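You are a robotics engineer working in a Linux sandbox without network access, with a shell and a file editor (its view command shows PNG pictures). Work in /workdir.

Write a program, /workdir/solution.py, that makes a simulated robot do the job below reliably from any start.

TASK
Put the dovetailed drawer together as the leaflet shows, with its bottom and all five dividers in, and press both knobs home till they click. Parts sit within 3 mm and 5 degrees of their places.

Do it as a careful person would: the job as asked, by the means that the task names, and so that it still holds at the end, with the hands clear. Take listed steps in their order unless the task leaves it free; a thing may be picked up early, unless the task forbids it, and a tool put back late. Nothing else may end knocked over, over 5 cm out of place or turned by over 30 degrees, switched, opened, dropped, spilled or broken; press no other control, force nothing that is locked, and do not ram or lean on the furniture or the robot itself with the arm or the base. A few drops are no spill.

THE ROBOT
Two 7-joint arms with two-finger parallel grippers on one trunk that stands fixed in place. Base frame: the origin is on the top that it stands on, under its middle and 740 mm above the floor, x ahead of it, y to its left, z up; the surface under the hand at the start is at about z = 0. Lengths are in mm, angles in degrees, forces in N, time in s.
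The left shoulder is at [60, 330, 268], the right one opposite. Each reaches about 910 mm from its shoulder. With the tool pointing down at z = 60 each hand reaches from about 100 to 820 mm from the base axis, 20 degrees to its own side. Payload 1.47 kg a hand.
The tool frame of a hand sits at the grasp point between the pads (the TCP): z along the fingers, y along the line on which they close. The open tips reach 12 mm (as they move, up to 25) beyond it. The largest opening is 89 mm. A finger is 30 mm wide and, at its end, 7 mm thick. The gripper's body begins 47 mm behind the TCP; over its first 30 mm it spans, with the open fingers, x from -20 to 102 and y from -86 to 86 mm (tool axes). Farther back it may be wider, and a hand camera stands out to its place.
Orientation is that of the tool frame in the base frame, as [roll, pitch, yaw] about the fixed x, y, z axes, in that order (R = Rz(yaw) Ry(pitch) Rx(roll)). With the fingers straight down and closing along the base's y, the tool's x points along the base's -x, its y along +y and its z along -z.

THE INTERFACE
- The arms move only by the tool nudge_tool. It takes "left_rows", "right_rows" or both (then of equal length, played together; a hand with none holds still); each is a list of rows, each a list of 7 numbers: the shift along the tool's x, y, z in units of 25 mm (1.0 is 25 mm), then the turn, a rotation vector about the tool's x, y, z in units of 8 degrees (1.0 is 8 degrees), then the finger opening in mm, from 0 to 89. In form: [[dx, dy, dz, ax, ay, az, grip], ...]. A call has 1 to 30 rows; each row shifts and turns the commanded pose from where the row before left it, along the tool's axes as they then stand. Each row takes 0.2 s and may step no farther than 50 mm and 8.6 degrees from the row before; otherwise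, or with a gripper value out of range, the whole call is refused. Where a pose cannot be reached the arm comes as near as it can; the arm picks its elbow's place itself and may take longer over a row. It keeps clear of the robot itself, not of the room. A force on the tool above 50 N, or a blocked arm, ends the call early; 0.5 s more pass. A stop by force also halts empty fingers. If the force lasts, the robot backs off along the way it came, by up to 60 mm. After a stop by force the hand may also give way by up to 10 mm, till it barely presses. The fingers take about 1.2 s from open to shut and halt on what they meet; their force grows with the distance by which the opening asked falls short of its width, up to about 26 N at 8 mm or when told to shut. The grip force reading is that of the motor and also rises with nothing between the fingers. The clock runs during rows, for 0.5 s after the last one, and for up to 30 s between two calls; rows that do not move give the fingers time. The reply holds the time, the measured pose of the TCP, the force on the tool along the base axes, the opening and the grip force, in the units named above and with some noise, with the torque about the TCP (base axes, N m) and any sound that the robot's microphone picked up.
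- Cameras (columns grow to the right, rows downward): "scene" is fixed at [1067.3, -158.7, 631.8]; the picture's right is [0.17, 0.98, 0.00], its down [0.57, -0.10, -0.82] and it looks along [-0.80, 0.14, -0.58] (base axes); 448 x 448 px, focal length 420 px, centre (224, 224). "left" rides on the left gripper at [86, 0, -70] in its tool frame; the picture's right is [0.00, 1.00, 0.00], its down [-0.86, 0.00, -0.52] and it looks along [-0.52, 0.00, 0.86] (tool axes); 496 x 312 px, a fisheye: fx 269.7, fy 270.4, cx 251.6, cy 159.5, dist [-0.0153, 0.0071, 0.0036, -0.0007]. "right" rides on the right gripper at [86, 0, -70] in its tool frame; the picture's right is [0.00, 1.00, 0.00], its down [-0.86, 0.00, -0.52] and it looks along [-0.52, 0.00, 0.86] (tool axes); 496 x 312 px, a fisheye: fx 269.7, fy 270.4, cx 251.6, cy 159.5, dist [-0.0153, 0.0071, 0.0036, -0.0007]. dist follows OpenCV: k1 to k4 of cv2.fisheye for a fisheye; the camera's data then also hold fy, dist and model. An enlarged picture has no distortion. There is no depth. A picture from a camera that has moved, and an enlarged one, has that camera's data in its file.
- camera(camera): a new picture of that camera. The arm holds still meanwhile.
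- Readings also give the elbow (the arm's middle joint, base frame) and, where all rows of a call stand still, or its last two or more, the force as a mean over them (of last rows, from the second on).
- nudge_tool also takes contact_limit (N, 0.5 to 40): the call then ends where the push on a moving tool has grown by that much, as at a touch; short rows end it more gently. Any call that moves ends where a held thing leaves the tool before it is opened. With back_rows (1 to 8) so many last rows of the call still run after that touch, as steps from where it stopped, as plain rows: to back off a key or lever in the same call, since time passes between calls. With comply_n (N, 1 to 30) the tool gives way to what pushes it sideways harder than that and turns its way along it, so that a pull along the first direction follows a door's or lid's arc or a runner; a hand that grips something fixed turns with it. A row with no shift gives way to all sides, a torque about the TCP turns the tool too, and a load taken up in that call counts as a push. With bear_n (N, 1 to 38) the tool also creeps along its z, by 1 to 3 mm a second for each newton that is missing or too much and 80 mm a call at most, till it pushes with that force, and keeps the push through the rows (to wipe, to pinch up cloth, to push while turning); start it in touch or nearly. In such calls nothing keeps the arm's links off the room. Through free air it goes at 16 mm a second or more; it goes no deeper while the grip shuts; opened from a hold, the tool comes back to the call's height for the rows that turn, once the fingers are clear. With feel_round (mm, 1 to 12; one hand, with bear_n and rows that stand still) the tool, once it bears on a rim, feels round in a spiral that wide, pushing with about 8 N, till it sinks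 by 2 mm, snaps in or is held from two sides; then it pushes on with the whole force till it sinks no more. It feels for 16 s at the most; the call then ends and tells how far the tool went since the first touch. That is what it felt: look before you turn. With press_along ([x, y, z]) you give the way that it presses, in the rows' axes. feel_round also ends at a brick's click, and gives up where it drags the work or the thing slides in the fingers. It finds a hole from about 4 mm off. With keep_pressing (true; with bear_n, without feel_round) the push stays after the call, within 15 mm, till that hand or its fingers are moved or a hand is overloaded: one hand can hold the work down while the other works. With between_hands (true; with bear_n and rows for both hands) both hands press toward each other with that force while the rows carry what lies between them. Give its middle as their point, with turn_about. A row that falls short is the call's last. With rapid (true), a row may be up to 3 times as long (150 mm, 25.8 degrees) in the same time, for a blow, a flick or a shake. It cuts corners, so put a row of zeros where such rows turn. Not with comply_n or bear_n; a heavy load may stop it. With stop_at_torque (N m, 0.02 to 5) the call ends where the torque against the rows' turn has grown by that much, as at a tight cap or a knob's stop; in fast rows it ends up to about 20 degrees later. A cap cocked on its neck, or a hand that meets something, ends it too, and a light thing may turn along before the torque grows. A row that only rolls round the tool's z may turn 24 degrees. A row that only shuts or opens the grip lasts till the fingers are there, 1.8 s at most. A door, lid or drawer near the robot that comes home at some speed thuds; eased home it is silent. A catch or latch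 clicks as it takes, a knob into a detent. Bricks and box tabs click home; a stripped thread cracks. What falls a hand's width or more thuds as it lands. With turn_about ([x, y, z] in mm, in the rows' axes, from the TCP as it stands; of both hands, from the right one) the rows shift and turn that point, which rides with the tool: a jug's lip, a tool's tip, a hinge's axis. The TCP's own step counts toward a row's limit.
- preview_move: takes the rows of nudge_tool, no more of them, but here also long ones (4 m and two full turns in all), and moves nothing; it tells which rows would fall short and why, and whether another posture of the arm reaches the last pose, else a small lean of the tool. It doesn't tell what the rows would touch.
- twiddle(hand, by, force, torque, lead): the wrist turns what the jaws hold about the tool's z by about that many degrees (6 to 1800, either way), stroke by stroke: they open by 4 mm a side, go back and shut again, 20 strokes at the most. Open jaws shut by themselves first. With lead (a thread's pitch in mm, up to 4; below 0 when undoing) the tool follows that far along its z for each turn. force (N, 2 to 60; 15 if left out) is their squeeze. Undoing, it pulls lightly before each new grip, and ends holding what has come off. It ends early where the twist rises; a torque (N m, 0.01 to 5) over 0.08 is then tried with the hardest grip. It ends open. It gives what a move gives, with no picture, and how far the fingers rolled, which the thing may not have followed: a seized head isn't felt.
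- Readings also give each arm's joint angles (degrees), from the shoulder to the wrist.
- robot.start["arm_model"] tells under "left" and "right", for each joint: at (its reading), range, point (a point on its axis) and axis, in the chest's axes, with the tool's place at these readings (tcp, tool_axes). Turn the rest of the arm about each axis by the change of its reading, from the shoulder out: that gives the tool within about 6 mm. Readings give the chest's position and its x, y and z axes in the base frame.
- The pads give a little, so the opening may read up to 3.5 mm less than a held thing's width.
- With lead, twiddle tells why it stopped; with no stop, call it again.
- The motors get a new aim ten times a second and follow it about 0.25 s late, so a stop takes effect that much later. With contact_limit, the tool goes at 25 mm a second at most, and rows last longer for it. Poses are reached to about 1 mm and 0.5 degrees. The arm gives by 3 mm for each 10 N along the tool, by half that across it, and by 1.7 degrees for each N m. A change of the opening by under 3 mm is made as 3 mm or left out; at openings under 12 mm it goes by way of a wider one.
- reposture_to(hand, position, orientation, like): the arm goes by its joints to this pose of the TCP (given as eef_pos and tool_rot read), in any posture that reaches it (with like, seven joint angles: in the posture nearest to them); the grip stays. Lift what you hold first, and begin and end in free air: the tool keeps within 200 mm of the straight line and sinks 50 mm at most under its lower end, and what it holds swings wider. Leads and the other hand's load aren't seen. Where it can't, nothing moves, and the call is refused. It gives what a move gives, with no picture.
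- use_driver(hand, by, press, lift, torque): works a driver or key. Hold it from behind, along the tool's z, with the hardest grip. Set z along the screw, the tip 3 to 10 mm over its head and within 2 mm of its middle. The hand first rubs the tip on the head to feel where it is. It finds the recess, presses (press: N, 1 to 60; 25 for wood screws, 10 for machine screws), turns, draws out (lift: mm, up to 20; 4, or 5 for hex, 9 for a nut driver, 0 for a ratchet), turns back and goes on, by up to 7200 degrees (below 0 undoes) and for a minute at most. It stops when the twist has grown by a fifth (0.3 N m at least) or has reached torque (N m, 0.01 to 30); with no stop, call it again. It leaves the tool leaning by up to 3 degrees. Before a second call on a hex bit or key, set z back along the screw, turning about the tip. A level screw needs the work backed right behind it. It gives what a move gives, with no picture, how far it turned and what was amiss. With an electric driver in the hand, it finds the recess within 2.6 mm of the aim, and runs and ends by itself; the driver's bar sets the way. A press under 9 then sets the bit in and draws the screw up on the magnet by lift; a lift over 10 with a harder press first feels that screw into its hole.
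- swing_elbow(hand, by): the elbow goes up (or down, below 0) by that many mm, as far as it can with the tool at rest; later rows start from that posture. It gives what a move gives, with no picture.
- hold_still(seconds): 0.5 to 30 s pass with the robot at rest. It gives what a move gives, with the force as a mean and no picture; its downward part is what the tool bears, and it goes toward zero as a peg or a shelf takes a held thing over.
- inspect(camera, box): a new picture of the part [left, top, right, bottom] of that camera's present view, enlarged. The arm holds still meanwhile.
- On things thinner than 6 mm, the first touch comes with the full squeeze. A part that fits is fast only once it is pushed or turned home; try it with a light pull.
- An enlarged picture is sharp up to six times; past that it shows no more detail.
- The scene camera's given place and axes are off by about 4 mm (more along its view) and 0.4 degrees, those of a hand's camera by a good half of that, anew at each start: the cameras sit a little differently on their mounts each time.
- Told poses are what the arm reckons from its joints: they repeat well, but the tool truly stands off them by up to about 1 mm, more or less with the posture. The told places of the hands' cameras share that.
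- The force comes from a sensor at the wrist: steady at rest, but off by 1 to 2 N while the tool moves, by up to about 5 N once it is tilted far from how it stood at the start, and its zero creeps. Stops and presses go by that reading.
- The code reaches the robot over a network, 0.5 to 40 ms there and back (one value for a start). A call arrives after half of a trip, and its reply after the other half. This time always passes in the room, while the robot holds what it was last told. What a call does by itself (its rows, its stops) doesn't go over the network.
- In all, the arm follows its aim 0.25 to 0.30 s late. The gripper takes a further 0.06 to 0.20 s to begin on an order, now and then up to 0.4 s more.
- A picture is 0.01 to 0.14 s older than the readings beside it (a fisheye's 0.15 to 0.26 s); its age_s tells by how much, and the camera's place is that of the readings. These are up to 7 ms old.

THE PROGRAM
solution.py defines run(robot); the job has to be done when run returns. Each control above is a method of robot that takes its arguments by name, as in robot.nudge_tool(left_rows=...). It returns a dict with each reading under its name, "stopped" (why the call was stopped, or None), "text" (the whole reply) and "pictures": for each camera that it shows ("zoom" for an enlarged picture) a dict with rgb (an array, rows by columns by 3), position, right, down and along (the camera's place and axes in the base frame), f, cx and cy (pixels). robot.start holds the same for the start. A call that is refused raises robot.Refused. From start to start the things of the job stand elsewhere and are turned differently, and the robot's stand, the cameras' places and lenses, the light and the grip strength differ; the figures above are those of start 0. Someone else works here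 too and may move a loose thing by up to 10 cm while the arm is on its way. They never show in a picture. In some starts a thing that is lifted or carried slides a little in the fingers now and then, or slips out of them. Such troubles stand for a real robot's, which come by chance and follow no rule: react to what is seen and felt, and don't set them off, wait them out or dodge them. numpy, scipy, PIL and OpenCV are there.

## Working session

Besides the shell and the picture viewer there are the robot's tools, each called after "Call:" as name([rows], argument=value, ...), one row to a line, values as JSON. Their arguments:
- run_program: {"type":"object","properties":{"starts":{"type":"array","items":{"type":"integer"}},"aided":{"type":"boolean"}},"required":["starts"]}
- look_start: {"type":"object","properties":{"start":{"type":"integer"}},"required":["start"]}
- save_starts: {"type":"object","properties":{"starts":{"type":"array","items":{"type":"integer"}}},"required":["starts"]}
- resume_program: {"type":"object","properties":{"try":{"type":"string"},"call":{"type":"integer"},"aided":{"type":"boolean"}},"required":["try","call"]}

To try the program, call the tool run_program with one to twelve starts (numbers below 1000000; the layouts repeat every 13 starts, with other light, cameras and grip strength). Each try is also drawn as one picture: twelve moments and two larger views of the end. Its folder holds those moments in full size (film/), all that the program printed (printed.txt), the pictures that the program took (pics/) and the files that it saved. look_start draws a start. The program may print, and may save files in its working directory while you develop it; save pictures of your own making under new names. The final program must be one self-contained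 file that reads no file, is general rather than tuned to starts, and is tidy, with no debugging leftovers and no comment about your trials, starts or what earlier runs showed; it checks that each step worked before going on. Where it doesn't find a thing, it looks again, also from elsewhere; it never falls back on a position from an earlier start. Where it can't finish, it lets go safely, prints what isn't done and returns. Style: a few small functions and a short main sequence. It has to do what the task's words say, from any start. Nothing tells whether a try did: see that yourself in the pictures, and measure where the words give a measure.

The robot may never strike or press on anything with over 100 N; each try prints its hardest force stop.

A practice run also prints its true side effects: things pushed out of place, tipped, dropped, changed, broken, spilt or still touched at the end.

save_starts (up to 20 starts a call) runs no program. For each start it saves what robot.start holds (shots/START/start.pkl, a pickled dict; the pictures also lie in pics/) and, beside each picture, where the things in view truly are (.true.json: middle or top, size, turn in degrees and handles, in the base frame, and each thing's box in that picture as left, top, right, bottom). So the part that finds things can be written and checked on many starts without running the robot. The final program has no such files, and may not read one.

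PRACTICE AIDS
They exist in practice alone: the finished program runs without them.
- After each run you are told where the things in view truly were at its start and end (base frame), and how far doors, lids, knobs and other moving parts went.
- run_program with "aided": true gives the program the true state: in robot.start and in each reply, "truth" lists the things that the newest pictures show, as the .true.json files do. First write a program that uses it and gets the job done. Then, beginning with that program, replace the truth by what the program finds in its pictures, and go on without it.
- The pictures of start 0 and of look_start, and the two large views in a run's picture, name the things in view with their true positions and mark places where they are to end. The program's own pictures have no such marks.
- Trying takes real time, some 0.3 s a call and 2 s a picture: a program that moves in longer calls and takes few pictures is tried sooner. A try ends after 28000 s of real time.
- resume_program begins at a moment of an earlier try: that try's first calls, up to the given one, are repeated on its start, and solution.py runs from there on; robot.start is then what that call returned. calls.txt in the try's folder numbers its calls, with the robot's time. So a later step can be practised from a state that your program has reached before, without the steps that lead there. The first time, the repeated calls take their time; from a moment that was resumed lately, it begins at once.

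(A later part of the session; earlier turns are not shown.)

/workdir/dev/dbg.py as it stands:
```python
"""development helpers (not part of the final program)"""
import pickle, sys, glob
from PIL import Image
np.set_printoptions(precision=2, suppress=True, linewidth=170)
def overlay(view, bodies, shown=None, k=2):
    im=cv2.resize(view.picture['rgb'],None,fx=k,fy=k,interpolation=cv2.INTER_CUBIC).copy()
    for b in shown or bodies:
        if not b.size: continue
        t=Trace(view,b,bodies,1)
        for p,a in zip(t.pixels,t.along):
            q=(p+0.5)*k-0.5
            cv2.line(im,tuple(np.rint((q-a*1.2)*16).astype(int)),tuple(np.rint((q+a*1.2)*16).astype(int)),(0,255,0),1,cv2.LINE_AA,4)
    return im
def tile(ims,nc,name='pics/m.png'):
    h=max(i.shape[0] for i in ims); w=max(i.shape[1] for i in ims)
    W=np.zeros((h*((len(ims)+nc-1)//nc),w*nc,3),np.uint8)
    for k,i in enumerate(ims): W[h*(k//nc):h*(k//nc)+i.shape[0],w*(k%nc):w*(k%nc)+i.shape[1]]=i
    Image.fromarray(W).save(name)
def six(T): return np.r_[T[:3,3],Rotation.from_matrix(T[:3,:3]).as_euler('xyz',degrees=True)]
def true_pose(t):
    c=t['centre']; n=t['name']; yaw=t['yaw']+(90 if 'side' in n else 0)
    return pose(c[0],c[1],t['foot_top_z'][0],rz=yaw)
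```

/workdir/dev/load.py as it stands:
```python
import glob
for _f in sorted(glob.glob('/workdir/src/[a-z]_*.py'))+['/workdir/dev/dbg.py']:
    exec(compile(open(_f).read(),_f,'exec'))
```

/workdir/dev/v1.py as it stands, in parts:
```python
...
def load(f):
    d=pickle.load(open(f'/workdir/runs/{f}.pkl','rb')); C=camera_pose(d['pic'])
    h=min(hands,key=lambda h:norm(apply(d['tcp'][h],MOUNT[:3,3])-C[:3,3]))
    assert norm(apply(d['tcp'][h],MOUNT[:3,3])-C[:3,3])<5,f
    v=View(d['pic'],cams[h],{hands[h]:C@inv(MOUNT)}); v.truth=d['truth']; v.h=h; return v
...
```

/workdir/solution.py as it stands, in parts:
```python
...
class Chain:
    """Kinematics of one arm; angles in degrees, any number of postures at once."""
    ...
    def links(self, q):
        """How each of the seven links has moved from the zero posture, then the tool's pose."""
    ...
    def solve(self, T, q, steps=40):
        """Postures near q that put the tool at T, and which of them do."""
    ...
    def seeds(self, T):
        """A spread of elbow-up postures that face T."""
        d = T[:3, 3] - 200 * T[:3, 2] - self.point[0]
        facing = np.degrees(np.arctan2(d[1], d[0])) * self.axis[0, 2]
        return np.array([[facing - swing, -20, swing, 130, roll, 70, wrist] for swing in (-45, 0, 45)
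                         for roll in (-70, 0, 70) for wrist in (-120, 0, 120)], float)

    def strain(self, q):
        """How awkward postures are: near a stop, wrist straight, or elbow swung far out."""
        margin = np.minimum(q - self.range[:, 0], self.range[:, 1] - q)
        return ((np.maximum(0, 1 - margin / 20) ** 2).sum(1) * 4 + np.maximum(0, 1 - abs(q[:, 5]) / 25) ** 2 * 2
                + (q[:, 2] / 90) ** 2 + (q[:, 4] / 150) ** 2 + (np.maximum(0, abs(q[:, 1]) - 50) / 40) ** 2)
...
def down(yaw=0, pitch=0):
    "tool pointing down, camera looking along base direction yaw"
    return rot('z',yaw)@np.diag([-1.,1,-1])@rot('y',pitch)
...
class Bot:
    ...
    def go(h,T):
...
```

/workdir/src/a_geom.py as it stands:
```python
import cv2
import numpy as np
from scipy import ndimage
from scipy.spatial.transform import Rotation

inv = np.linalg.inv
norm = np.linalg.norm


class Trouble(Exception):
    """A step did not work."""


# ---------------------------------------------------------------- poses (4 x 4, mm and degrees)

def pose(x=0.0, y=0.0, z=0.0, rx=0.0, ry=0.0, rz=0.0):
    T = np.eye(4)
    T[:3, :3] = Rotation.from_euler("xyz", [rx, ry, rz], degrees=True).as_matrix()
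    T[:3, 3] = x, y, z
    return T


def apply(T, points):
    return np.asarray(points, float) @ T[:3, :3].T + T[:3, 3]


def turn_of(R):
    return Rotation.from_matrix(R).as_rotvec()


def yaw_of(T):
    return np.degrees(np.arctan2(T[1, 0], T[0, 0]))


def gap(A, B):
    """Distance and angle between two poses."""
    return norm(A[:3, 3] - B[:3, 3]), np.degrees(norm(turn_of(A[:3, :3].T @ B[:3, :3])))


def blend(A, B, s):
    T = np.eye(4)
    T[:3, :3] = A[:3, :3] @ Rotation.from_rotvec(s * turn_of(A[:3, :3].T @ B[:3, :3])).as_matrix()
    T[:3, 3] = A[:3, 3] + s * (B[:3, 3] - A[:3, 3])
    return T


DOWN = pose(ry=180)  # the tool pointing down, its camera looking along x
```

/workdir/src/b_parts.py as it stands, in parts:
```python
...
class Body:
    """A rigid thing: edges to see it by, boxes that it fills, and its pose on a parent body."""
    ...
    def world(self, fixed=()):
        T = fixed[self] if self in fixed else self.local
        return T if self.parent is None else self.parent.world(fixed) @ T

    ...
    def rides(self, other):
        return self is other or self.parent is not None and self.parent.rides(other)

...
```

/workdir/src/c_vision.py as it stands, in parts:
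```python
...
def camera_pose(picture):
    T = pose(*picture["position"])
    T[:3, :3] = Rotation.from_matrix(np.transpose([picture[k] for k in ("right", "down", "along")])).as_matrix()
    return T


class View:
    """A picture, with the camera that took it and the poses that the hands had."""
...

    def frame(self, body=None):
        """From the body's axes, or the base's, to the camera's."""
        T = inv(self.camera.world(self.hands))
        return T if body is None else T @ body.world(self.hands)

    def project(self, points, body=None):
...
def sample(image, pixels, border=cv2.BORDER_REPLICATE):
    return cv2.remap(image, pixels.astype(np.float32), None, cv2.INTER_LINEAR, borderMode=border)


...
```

View /workdir/pics/m.png

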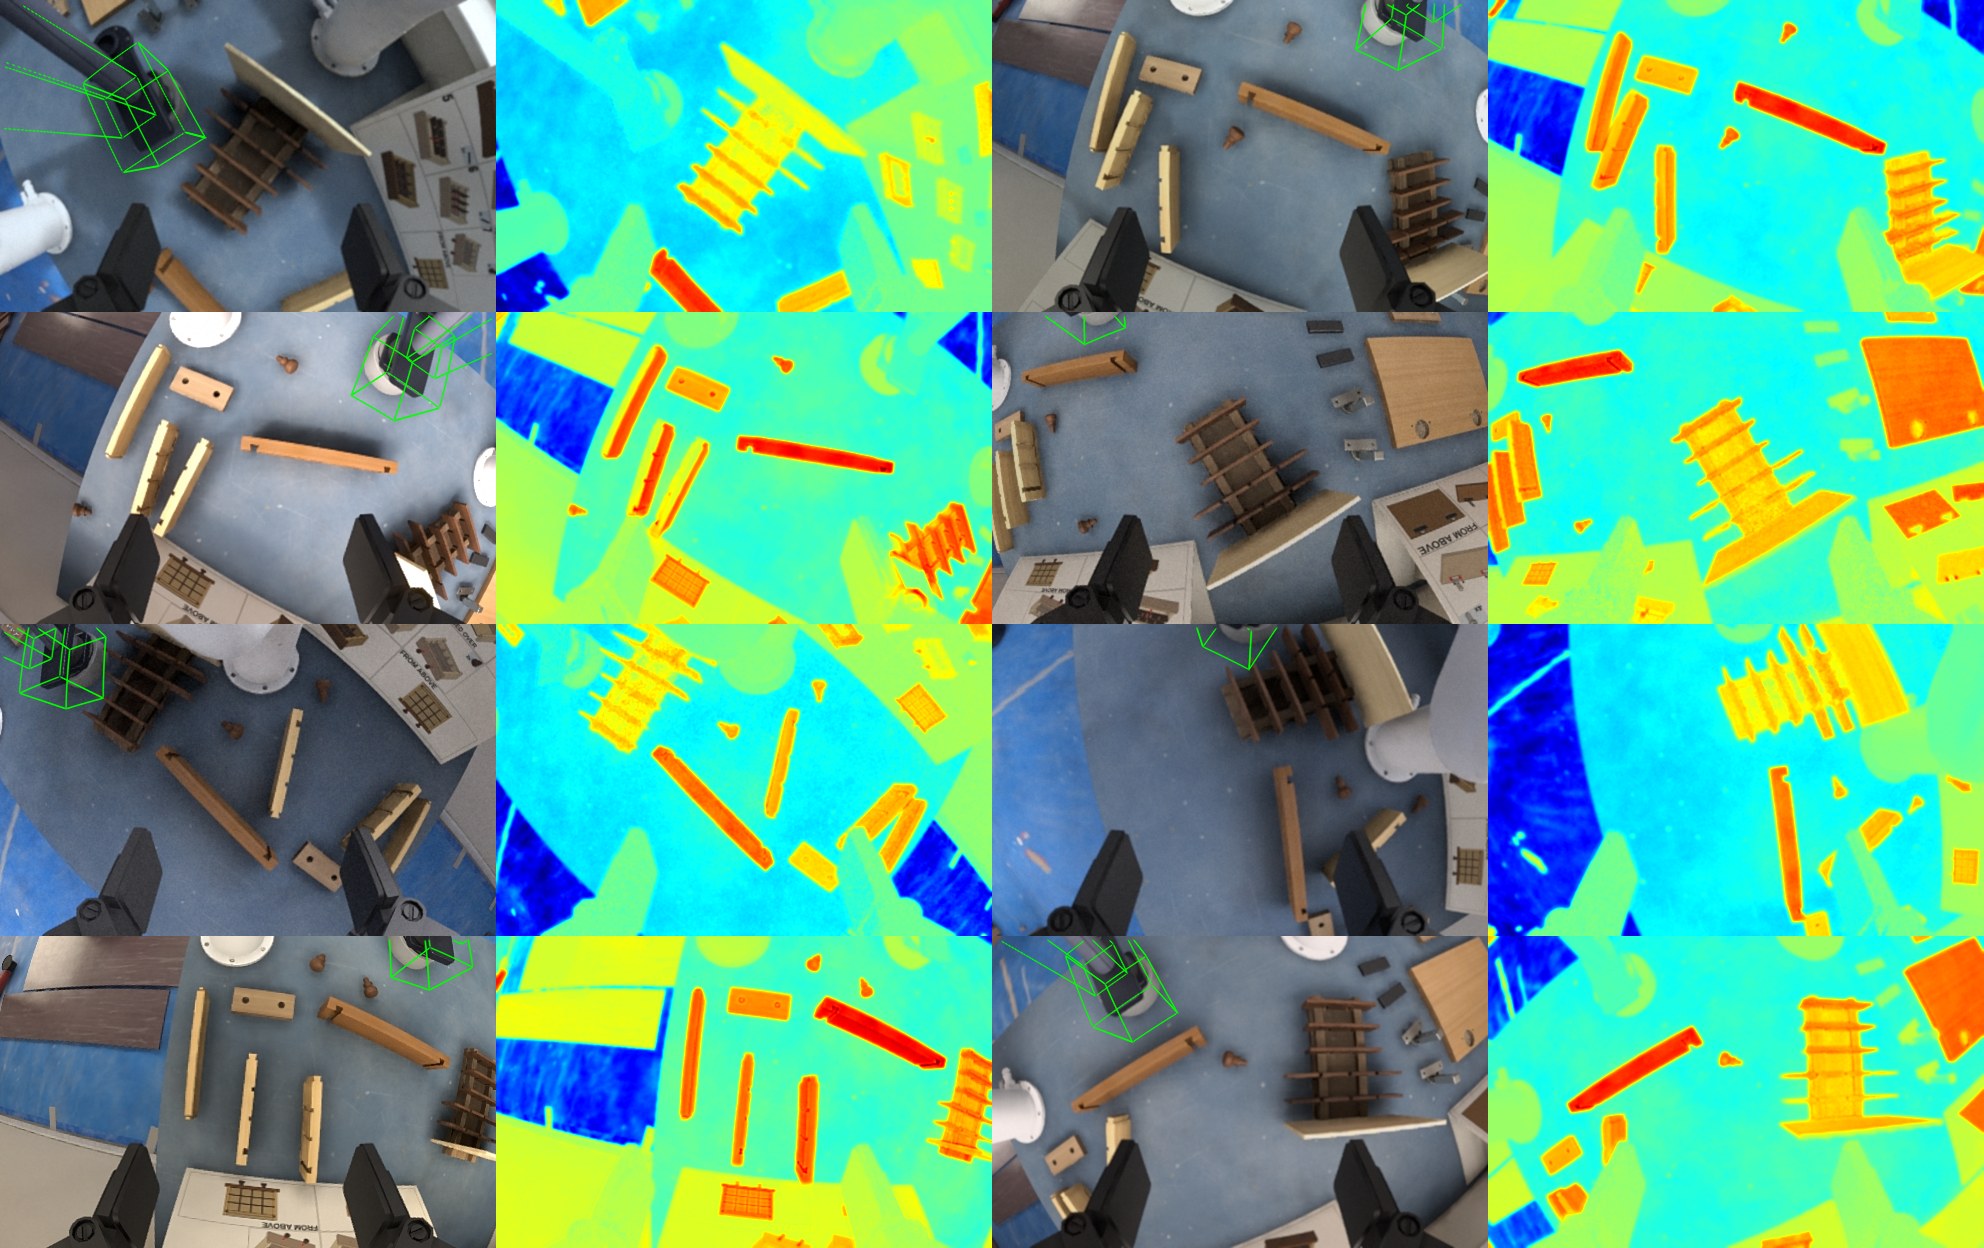

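```bash
cd /workdir && cat > src/e_arm.py <<'E'
def hand_shape(opening):
    """Balls (x, y, z, radius) and boxes that cover a hand, in its tool frame."""
    y, tip = opening / 2, np.interp(opening, (25, 40, 60, 89), (25, 24.1, 20.8, 12.4))
    balls = [(0, 0, -70, 24), (86, 0, -70, 24), (55, 0, -95, 24), (-55, 0, -110, 24)]
    boxes = [((-22, -52, -150), (22, 52, -47))]
    for s in (-1, 1):
        balls += [(x, s * (y + out), tip - z, r) for x in (-10, 0, 10) for out, z, r in ((3.5, 4, 4), (6, 16, 7), (6, 29, 7))]
        balls += [(0, s * (y + 13), tip - 45, 14), (0, s * (y + 26), tip - 70, 18), (0, s * 30, -70, 24), (0, s * 15, -105, 42)]
        boxes += [np.sort([(-17, s * (y - 1.5), tip + 2), (17, s * (y + 10), tip - 42)], 0),
                  np.sort([(-12, s * y, tip - 4), (12, s * (y + 17), -50)], 0)]
    return np.array(balls), np.array(boxes)


class Arm:
    """One arm with its hand and camera: its readings, its moves and what they would run into."""

    def __init__(self, cell, name):
        start = cell.robot.start
        self.cell, self.name, self.hand, self.held = cell, name, Body(name), None
        self.chain = Chain(start["arm_model"][name], np.array(start["chest position"]))
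        self.read(start)
        self.aim, self.grip = self.hand.local, min(89, self.opening)
        self.mount = inv(self.hand.local) @ camera_pose(start["pictures"][name])
        self.camera = Body("camera", local=self.mount, parent=self.hand)
        _, shoulder, upper, elbow, _, wrist, flange = self.chain.point
        aside, bend = np.array([0, 1.0, 0]), flange - (0, 0, 97)
        tubes = [(0, shoulder * (1, 1, 0.2), shoulder, 62, 4), (1, shoulder, upper, 58, 5), (2, upper, elbow, 62, 2),
                 (1, shoulder + 60 * aside, shoulder + (0, 50, 70), 55, 2), (3, elbow, wrist, 55, 6),
                 (3, elbow + 75 * aside, elbow + (-50, 50, 70), 52, 2), (4, wrist, wrist + 40 * aside, 48, 2),
                 (5, bend, flange, 50, 3)]
        self.link = np.array([link for link, _, _, _, n in tubes for _ in range(n)])
        self.tubes = np.array([(*p, r) for _, a, b, r, n in tubes for p in np.linspace(a, b, n)])

    def read(self, reply):
        get = lambda key: np.array(reply[f"{self.name}_{key}"])
        self.hand.local = pose(*get("eef_pos"), *get("tool_rot"))
        self.q, self.force, self.opening = get("joint angles"), get("ft_force"), float(get("opening"))
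        self.hand.boxes = hand_shape(self.opening)[1]

    @property
    def other(self):
        return next(arm for arm in self.cell.arms if arm is not self)

    def balls(self, q, opening, load=None):
        """Centres and radii of balls that cover the arm in each posture, with the part that it carries."""
        hand = hand_shape(opening)[0]
        if load is not None:
            hand = np.vstack([hand, np.insert(apply(load.local, load.points[::7]), 3, 3, axis=1)])
        balls = np.vstack([self.tubes, hand])
        M = self.chain.links(q)[:, np.r_[self.link, [7] * len(hand)]]
        return np.einsum("nbij,bj->nbi", M[..., :3, :3], balls[:, :3]) + M[..., :3, 3], balls[:, 3]

    def clash(self, q, opening, load=None, bodies=None, other=None, margin=0):
        """How deeply each posture runs into things; 0 where it is clear."""
        centres, radii = self.balls(q, opening, load)
        centres, radii = centres[:, 4:], radii[4:] + margin
        room = np.full(centres.shape[:2], 1e3)
        for body in self.cell.bodies if bodies is None else bodies:
            local = apply(inv(body.world()), centres)
            for low, high in body.boxes if not body.rides(self.hand) else ():
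                out = np.maximum(low - local, local - high)
                room = np.minimum(room, norm(np.maximum(out, 0), axis=2) + np.minimum(out.max(2), 0))
        theirs, sizes = other or self.other.balls(self.other.q[None], self.other.opening, self.other.held)
        apart = (centres ** 2).sum(2)[..., None] - 2 * centres @ theirs[0].T + (theirs[0] ** 2).sum(1)
        room = np.minimum(room, (np.sqrt(abs(apart)) - sizes - 10).min(2))
        return (np.maximum(radii - room, 0) ** 2).sum(1) / 25 + self.cell.ground.risk(centres, radii)

    def plan(self, poses, opening, **scene):
        """The cost and the postures of the best way to lead the tool through these poses."""
        q, ok = self.chain.solve(poses[0], np.vstack([self.chain.seeds(poses[0]), self.q]))
        if not ok.any():
            return 1e4, None
        q, path, cost = q[ok], [], 0
        steps = [poses[0]] + [T for A, B in zip(poses, poses[1:]) for T in between(A, B, 50, 15)]
        for T in steps:
            q, ok = self.chain.solve(T, q, 6)
            cost = np.maximum(cost, 1e4 * ~ok + self.chain.strain(q) + self.clash(q, opening, **scene))
            path.append(q)
        best = np.argmin(cost + abs(q - self.q).max(1) / 400)
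        return cost[best], np.array(path)[:, best]

    def route(self, goal):
        """Postures to pass through, straight in the joints, to come to the goal clear of everything."""
        def cost(ways):
            along = np.linspace(0, 1, 12)[:, None]
            q = (ways[:, :-1, None] * (1 - along) + ways[:, 1:, None] * along).reshape(-1, 7)
            clash = self.clash(q, self.opening, self.held, margin=12).reshape(len(ways), -1)
            excess = np.maximum(clash - np.linspace(clash[:, 0], clash[:, -1], clash.shape[1]).T, 0).max(1)
            return excess + norm(np.diff(ways, axis=1), axis=2).sum(1) / 300, excess

        way, rng = np.linspace(self.q, goal, 4), np.random.default_rng(0)
        for spread in (20, 40, 20, 60, 10, 30, 10, 20):
            if cost(way[None])[1][0] < 1:
                break
            ways = np.tile(way, (40, 1, 1))
            ways[1:, 1:3] += (rng.normal(size=(39, 1, 7)) + rng.normal(size=(39, 2, 7)) / 2) * spread * rng.random((39, 1, 1))
            ways = np.clip(ways, *self.chain.range.T)
            way = ways[np.argmin(cost(ways)[0])]
        return way

    def swing(self, goal):
        """Go by the joints to a posture."""
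        way = self.route(goal)
        if np.allclose(way, np.linspace(way[0], goal, 4)):
            way = way[[0, -1]]
        for a, b in zip(way, way[1:]):
            for q in np.linspace(a, b, int(abs(b - a).max() // 70) + 2)[1:]:
                T = self.chain.links(q[None])[0, 7]
                angles = Rotation.from_matrix(T[:3, :3]).as_euler("xyz", degrees=True)
                reply = self.cell.call("reposture_to", hand=self.name, position=T[:3, 3].tolist(),
                                       orientation=angles.tolist(), like=q.tolist())
                self.aim = self.hand.local if reply["stopped"] else T
                if reply["stopped"]:
                    raise Trouble(f"the {self.name} arm was stopped: {reply['stopped']}")

    def move(self, *poses, step=30, turn=6, grip=None, wait=0, **options):
        """Lead the tool straight through these poses. Returns False if a touch ended the move."""
        self.grip = self.grip if grip is None else grip
        path = [self.aim] + [T for A, B in zip((self.aim, *poses), poses) for T in between(A, B, step, turn)]
        path += path[-1:] * wait
        shifts = [inv(A) @ B for A, B in zip(path, path[1:])]
        rows = [[*(S[:3, 3] / 25).tolist(), *(np.degrees(turn_of(S[:3, :3])) / 8).tolist(), self.grip] for S in shifts]
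        for first in range(0, len(rows), 30):
            reply = self.cell.call("nudge_tool", **{f"{self.name}_rows": rows[first:first + 30]}, **options)
            self.aim = path[min(first + 30, len(rows))]
            if reply["stopped"] or "short" in reply["text"]:
                self.aim = self.hand.local
                return False
        return True

    def look(self, *spots):
        """Views from the hand's camera: the whole picture, and an enlarged one for each (point, width)."""
        def view(picture):
            hands = {self.hand: camera_pose(picture) @ inv(self.mount), self.other.hand: self.other.hand.local}
            return View(picture, self.camera, hands)

        self.cell.call("hold_still", seconds=0.5)
        views = [view(self.cell.robot.camera(camera=self.name)["pictures"][self.name])]
        whole, frame = views[0], np.array(views[0].tones.shape[1::-1])
        for point, width in spots:
            half = np.clip(width / 2 * whole.picture["f"] / norm(apply(whole.frame(), point)), 40, frame[1] / 2)
            middle = np.clip(whole.project([point])[0], half, frame - half)
            box = [*(middle - half).tolist(), *(middle + half).tolist()]
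            views.append(view(self.cell.robot.inspect(camera=self.name, box=box)["pictures"]["zoom"]))
        return views


E
python3 - <<'E'
s=open('/workdir/src/a_geom.py').read()
a=s.index("def blend"); b=s.index("DOWN =")
s=s[:a]+'''def between(A, B, step, turn):
    """Poses from A (left out) to B, no farther apart than step and turn."""
    distance, angle = gap(A, B)
    n, spin = max(1, int(np.ceil(max(distance / step, angle / turn)))), turn_of(A[:3, :3].T @ B[:3, :3])
    poses = np.linspace(A, B, n + 1)
    poses[:, :3, :3] = A[:3, :3] @ Rotation.from_rotvec(np.linspace(0 * spin, spin, n + 1)).as_matrix()
    return list(poses[1:])


'''+s[b:]
open('/workdir/src/a_geom.py','w').write(s)
s=open('/workdir/src/c_vision.py').read()
s=s.replace('''    def frame(self, body=None):''','''    def warmth(self):
        """How much redder than the table top each pixel is."""
        r, _, b = np.log(cv2.GaussianBlur(self.picture["rgb"].astype(np.float32), (0, 0), 1) + 8).transpose(2, 0, 1)
        counts, edges = np.histogram(r - b, 50, (-0.55, -0.05))
        return r - b - edges[np.argmax(ndimage.gaussian_filter1d(counts.astype(float), 3, mode="constant"))]

    def covered(self, bodies, margin):
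        """The pixels that the boxes of these bodies cover, grown by a margin (mm)."""
        mask, corners = np.zeros(self.tones.shape[:2], np.uint8), np.indices((2, 2, 2)).reshape(3, -1).T
        for body in bodies:
            for low, high in body.boxes + np.array([[-margin], [margin]]):
                long = np.arange(3) == np.argmax(high - low)
                for k in range(6):
                    piece = low + np.where(long, (corners + k) / 6, corners) * (high - low)
                    if apply(self.frame(body), piece)[:, 2].min() > 5:
                        cv2.fillConvexPoly(mask, cv2.convexHull(np.rint(self.project(piece, body)).astype(np.int32)), 1)
        return mask > 0

    def frame(self, body=None):''')
open('/workdir/src/c_vision.py','w').write(s)
E
cat > src/f_ground.py <<'E'
# ---------------------------------------------------------------- the table and what stands on it

class Ground:
    """How high things may stand over each spot: a place is empty if the table or the floor shows through it."""

    CELL, TALL = 10, 280
    CORNER = np.array([-300, -800, 0])
    SPOTS = np.stack(np.meshgrid(np.arange(-300, 900, 10), np.arange(-800, 800, 10), 0, indexing="ij"), -1)[:, :, 0]

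    def __init__(self, views=(), known=()):
        self.height = np.full(self.SPOTS.shape[:2], float(self.TALL))
        top, floor = np.zeros((2, *self.height.shape))
        for view in views:
            warmth, behind = view.warmth(), view.covered(known, 7)
            clear = ndimage.binary_opening((warmth < 0.13) | behind, iterations=2)
            for z in (0, 15, 30, 45, 60, 80, 100, 130, 160, 200, 240):
                self.height[(self.lookup(view, clear, z) > 0.5) & (self.height > z)] = z
            top += self.lookup(view, (abs(warmth) < 0.15) | behind, 0)
            floor += self.lookup(view, warmth < -0.28, 0)
        self.table = (top > 0.5) & (floor < 0.5)
        solid = np.arange(0, 420, self.CELL) < self.height[..., None]
        self.field = self.CELL * (ndimage.distance_transform_edt(~solid) - 0.5
                                  - np.minimum(ndimage.distance_transform_edt(solid), 3))
        self.unseen = self.CELL * np.minimum(ndimage.distance_transform_edt(self.height == self.TALL), 15)

    def lookup(self, view, image, z):
        pixels = view.project((self.SPOTS + (0, 0, z)).reshape(-1, 3)).reshape(*self.height.shape, 2)
        return sample(image.astype(np.float32), pixels, cv2.BORDER_CONSTANT)

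    def at(self, grid, points):
        cells = np.moveaxis((points - self.CORNER) / self.CELL, -1, 0)[:grid.ndim]
        return ndimage.map_coordinates(grid.astype(float, copy=False), cells, order=1, mode="nearest")

    def risk(self, centres, radii):
        """The cost of balls that reach into places not seen to be empty, or out over unseen ground."""
        depth = np.maximum(radii - self.at(self.field, centres), 0)
        return (depth ** 2).sum(-1) / 150 + (self.at(self.unseen, centres) ** 2 * (radii > 45)).sum(-1) / 2e4


E
cat > src/g_cell.py <<'E'
def looking_down(spot, yaw):
    """The pose of a camera at the spot that looks straight down."""
    return pose(*spot, rz=yaw) @ pose(rx=180, rz=-90)


class Cell:
    """The robot and all that it knows of its table."""

    def __init__(self, robot):
        self.robot, self.ground = robot, Ground()
        self.arms = [Arm(self, "left"), Arm(self, "right")]
        self.stand = Body("stand", boxes=[((-70, -44, 0), (80, 44, 130)), ((-22, -22, 0), (22, 22, 900))])
        self.top = Body("table", boxes=[((-2000, -2000, -100), (2000, 2000, -1))])
        self.parts, self.views = [], []

    @property
    def bodies(self):
        return self.parts + [self.stand, self.top] + [arm.hand for arm in self.arms]

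    def call(self, tool, **arguments):
        try:
            reply = getattr(self.robot, tool)(**arguments)
        except self.robot.Refused as refusal:
            raise Trouble(f"a move was refused: {refusal}") from refusal
        for arm in self.arms:
            arm.read(reply)
        return reply

    def rest(self, arm):
        """Draw an arm back, high over the table in front of its own shoulder."""
        T = pose(*(arm.chain.point[0] * (1, 1.05, 0) + (240, 0, 400))) @ DOWN
        if gap(arm.aim, T)[0] > 20:
            arm.swing(arm.plan([T], arm.opening)[1][0])

    def survey(self):
        """Look down on the table from a net of places, going outward as far as the table is seen to go."""
        spots = [np.array([x, y, 450.0]) for x in (130, 330, 530) for y in range(-600, 700, 200)]
        self.views, near = [], np.indices((15, 15, 1)).reshape(3, -1).T * 10 - (70, 70, 0)
        for arm in sorted(self.arms, key=lambda a: a.aim[2, 3]):
            arm.move(pose(z=max(0, 340 - arm.aim[2, 3])) @ arm.aim, grip=89, wait=1)
            self.views += arm.look()
        self.rest(self.arms[1])
        for arm, side in zip(self.arms, (1, -1)):
            mine = [s for s in spots if s[1] * side >= 0 and norm(s[:2]) > 150]
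            while True:
                self.ground = Ground(self.views, self.parts)
                ready = [s for s in mine if self.ground.at(self.ground.table, s + near).mean() > 0.25]
                if not ready:
                    break
                spot = min(ready, key=lambda s: norm(s - arm.camera.world()[:3, 3]))
                mine = [s for s in mine if s is not spot]
                facing = np.degrees(np.arctan2(*(spot - arm.chain.point[0])[1::-1]))
                plans = [arm.plan([looking_down(spot, facing + yaw) @ inv(arm.mount)], 89) for yaw in (0, 60, -60, 180)]
                cost, path = min(plans, key=lambda plan: plan[0])
                if cost < 12:
                    arm.swing(path[0])
                    self.views += arm.look()
            self.rest(arm)


E
cat > build.py <<'E'
"""build.py [harness]: concatenates src/*.py (and a dev harness) into solution.py"""
import glob,sys
s=''.join(open(f).read() for f in sorted(glob.glob('/workdir/src/[a-z]_*.py')))
for h in sys.argv[1:]: s+='\n'+open(f'/workdir/dev/{h}.py').read()
open('/workdir/solution.py','w').write(s.rstrip()+'\n')
E
cat > dev/h1.py <<'E'
import time
def run(robot):
    c=Cell(robot); log=open('log.txt','w')
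    call=c.call
    def traced(tool,**a):
        r=call(tool,**a); print(tool,r['time'],r['stopped'],r['text'][:300].replace('\n',' | ') if tool!='hold_still' else '',file=log); return r
    c.call=traced
    t=time.process_time()
    try: c.survey()
    except Trouble as e: print('TROUBLE',e)
    pickle.dump([(v.picture,v.camera.parent.name,{b.name:T for b,T in v.hands.items()}) for v in c.views],open('views.pkl','wb'))
    pickle.dump(robot.start,open('start.pkl','wb'))
    print(len(c.views),'views, cpu',time.process_time()-t); log.close()
E
cat > dev/fake.py <<'E'
"""kinematic stand-in for the robot, to test planning offline"""
class Fake:
    class Refused(Exception): pass
    def __init__(s,start):
        s.start=start; s.r=dict(start); s.r['stopped']=None; s.r['text']=''; s.n=0
        s.ch={h:Chain(start['arm_model'][h],np.array(start['chest position'])) for h in('left','right')}
    def set(s,h,q):
        T=s.ch[h].links(np.array([q]))[0,7]; s.r[h+'_joint angles']=q; s.r[h+'_eef_pos']=T[:3,3]; s.r[h+'_tool_rot']=six(T)[3:]
    def hold_still(s,seconds): return s.r
    def reposture_to(s,hand,position,orientation,like): s.set(hand,like); s.n+=1; return s.r
    def nudge_tool(s,left_rows=None,right_rows=None,**k):
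        for h,rows in(('left',left_rows),('right',right_rows)):
            if not rows: continue
            q=np.array([s.r[h+'_joint angles']]); T=s.ch[h].links(q)[0,7]
            for r in rows:
                S=pose(*(np.array(r[:3])*25)); S[:3,:3]=Rotation.from_rotvec(np.array(r[3:6])*8,degrees=True).as_matrix(); T=T@S
                q,ok=s.ch[h].solve(T,q,6)
            s.set(h,q[0]); s.r[h+'_opening']=rows[-1][6]
        return s.r
    def camera(s,camera): return s.start
E
cat > dev/t2.py <<'E'
exec(open('/workdir/dev/load.py').read()); exec(open('/workdir/dev/fake.py').read())
import time
st=pickle.load(open('shots/9/start.pkl','rb')); rb=Fake(st); c=Cell(rb)
t=time.time(); c.survey(); print(time.time()-t,len(c.views),rb.n)
a=c.arms[0]; print(six(looking_down((300,0,450),0)@inv(a.mount)))
E
python3 dev/t2.py && python3 build.py dbg h1
```

```text
2.8928580284118652 2 6
[262.88   0.74 344.74 179.99 -31.14   0.  ]
```

```bash
cd /workdir && cat >> dev/t2.py <<'E'
g=c.ground
def gmap(g):
    im=np.dstack([g.height/280*255,g.table*120,g.height*0]).astype(np.uint8)[::-1,::-1]
    return cv2.resize(im,None,fx=3,fy=3,interpolation=0)
tile([gmap(g)]+[v.picture['rgb'] for v in c.views],3)
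for s in ([330,0,450],[330,200,450]):
    T=looking_down(s,0)@inv(a.mount); cost,p=a.plan([T],89); print(cost,p,a.chain.strain(p),a.clash(p,89),g.risk(*a.balls(p,89)))
E
python3 dev/t2.py
```

```text
2.418163299560547 2 6
[262.88   0.74 344.74 179.99 -31.14   0.  ]
92.7211370386973 [[119.86 -33.97 -36.62 126.83 -51.01  83.73  95.02]] [0.28] [92.44] [326.83]
110.87064809357842 [[ 48.01 -65.06  -0.24 152.57 -24.01  71.98  51.22]] [0.17] [110.7] [345.1]
```

View /workdir/pics/m.png

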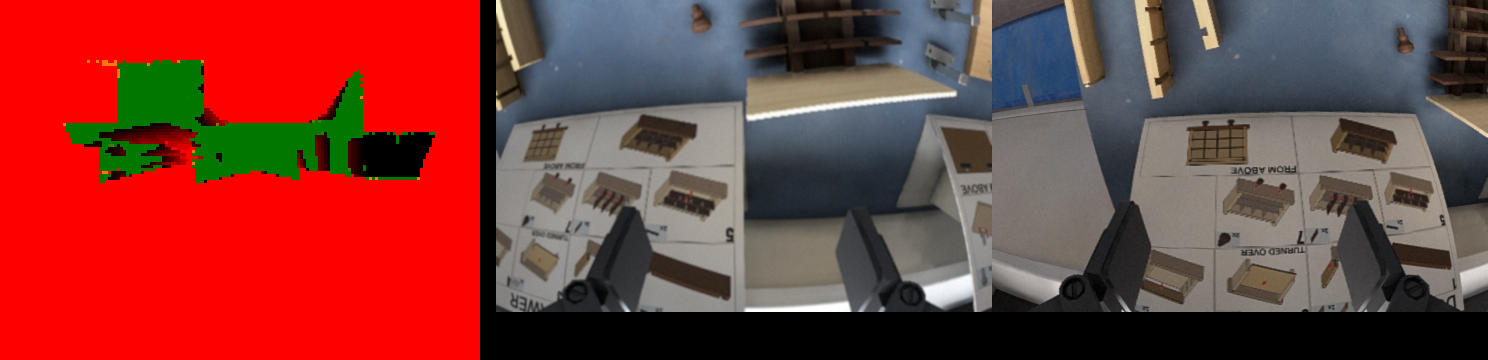

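```bash
cd /workdir && python3 - <<'E'
s=open('/workdir/src/e_arm.py').read()
a=s.index("        tubes = ["); b=s.index("        self.link =")
s=s[:a]+'''        tubes = [(0, shoulder * (1, 1, 0.2), shoulder, 62, 4), (1, shoulder + 60 * aside, shoulder + (0, 30, 70), 58, 2),
                 (1, shoulder + (0, 0, 140), upper, 58, 3), (2, upper, elbow, 62, 2), (3, elbow, wrist, 55, 6),
                 (3, elbow + 75 * aside, elbow + (-50, 50, 70), 52, 2), (4, wrist, wrist + 40 * aside, 48, 2),
                 (5, bend, flange, 50, 3)]
'''+s[b:]
s=s.replace("centres[:, 4:], radii[4:] + margin","centres[:, 6:], radii[6:] + margin")
open('/workdir/src/e_arm.py','w').write(s)
s=open('/workdir/src/f_ground.py').read()
s=s.replace("/ 2e4","/ 1e5")
open('/workdir/src/f_ground.py','w').write(s)
E
python3 dev/t2.py && python3 build.py dbg h1
```

```text
3.31136417388916 9 18
[262.88   0.74 344.74 179.99 -31.14   0.  ]
3.3701617587645565 [[119.86 -33.97 -36.62 126.83 -51.01  83.73  95.02]] [0.28] [3.09] [272.27]
4.2091947662121605 [[ 47.75 -65.06  -0.1  152.59 -23.82  71.89  51.04]] [0.17] [4.04] [281.33]
```

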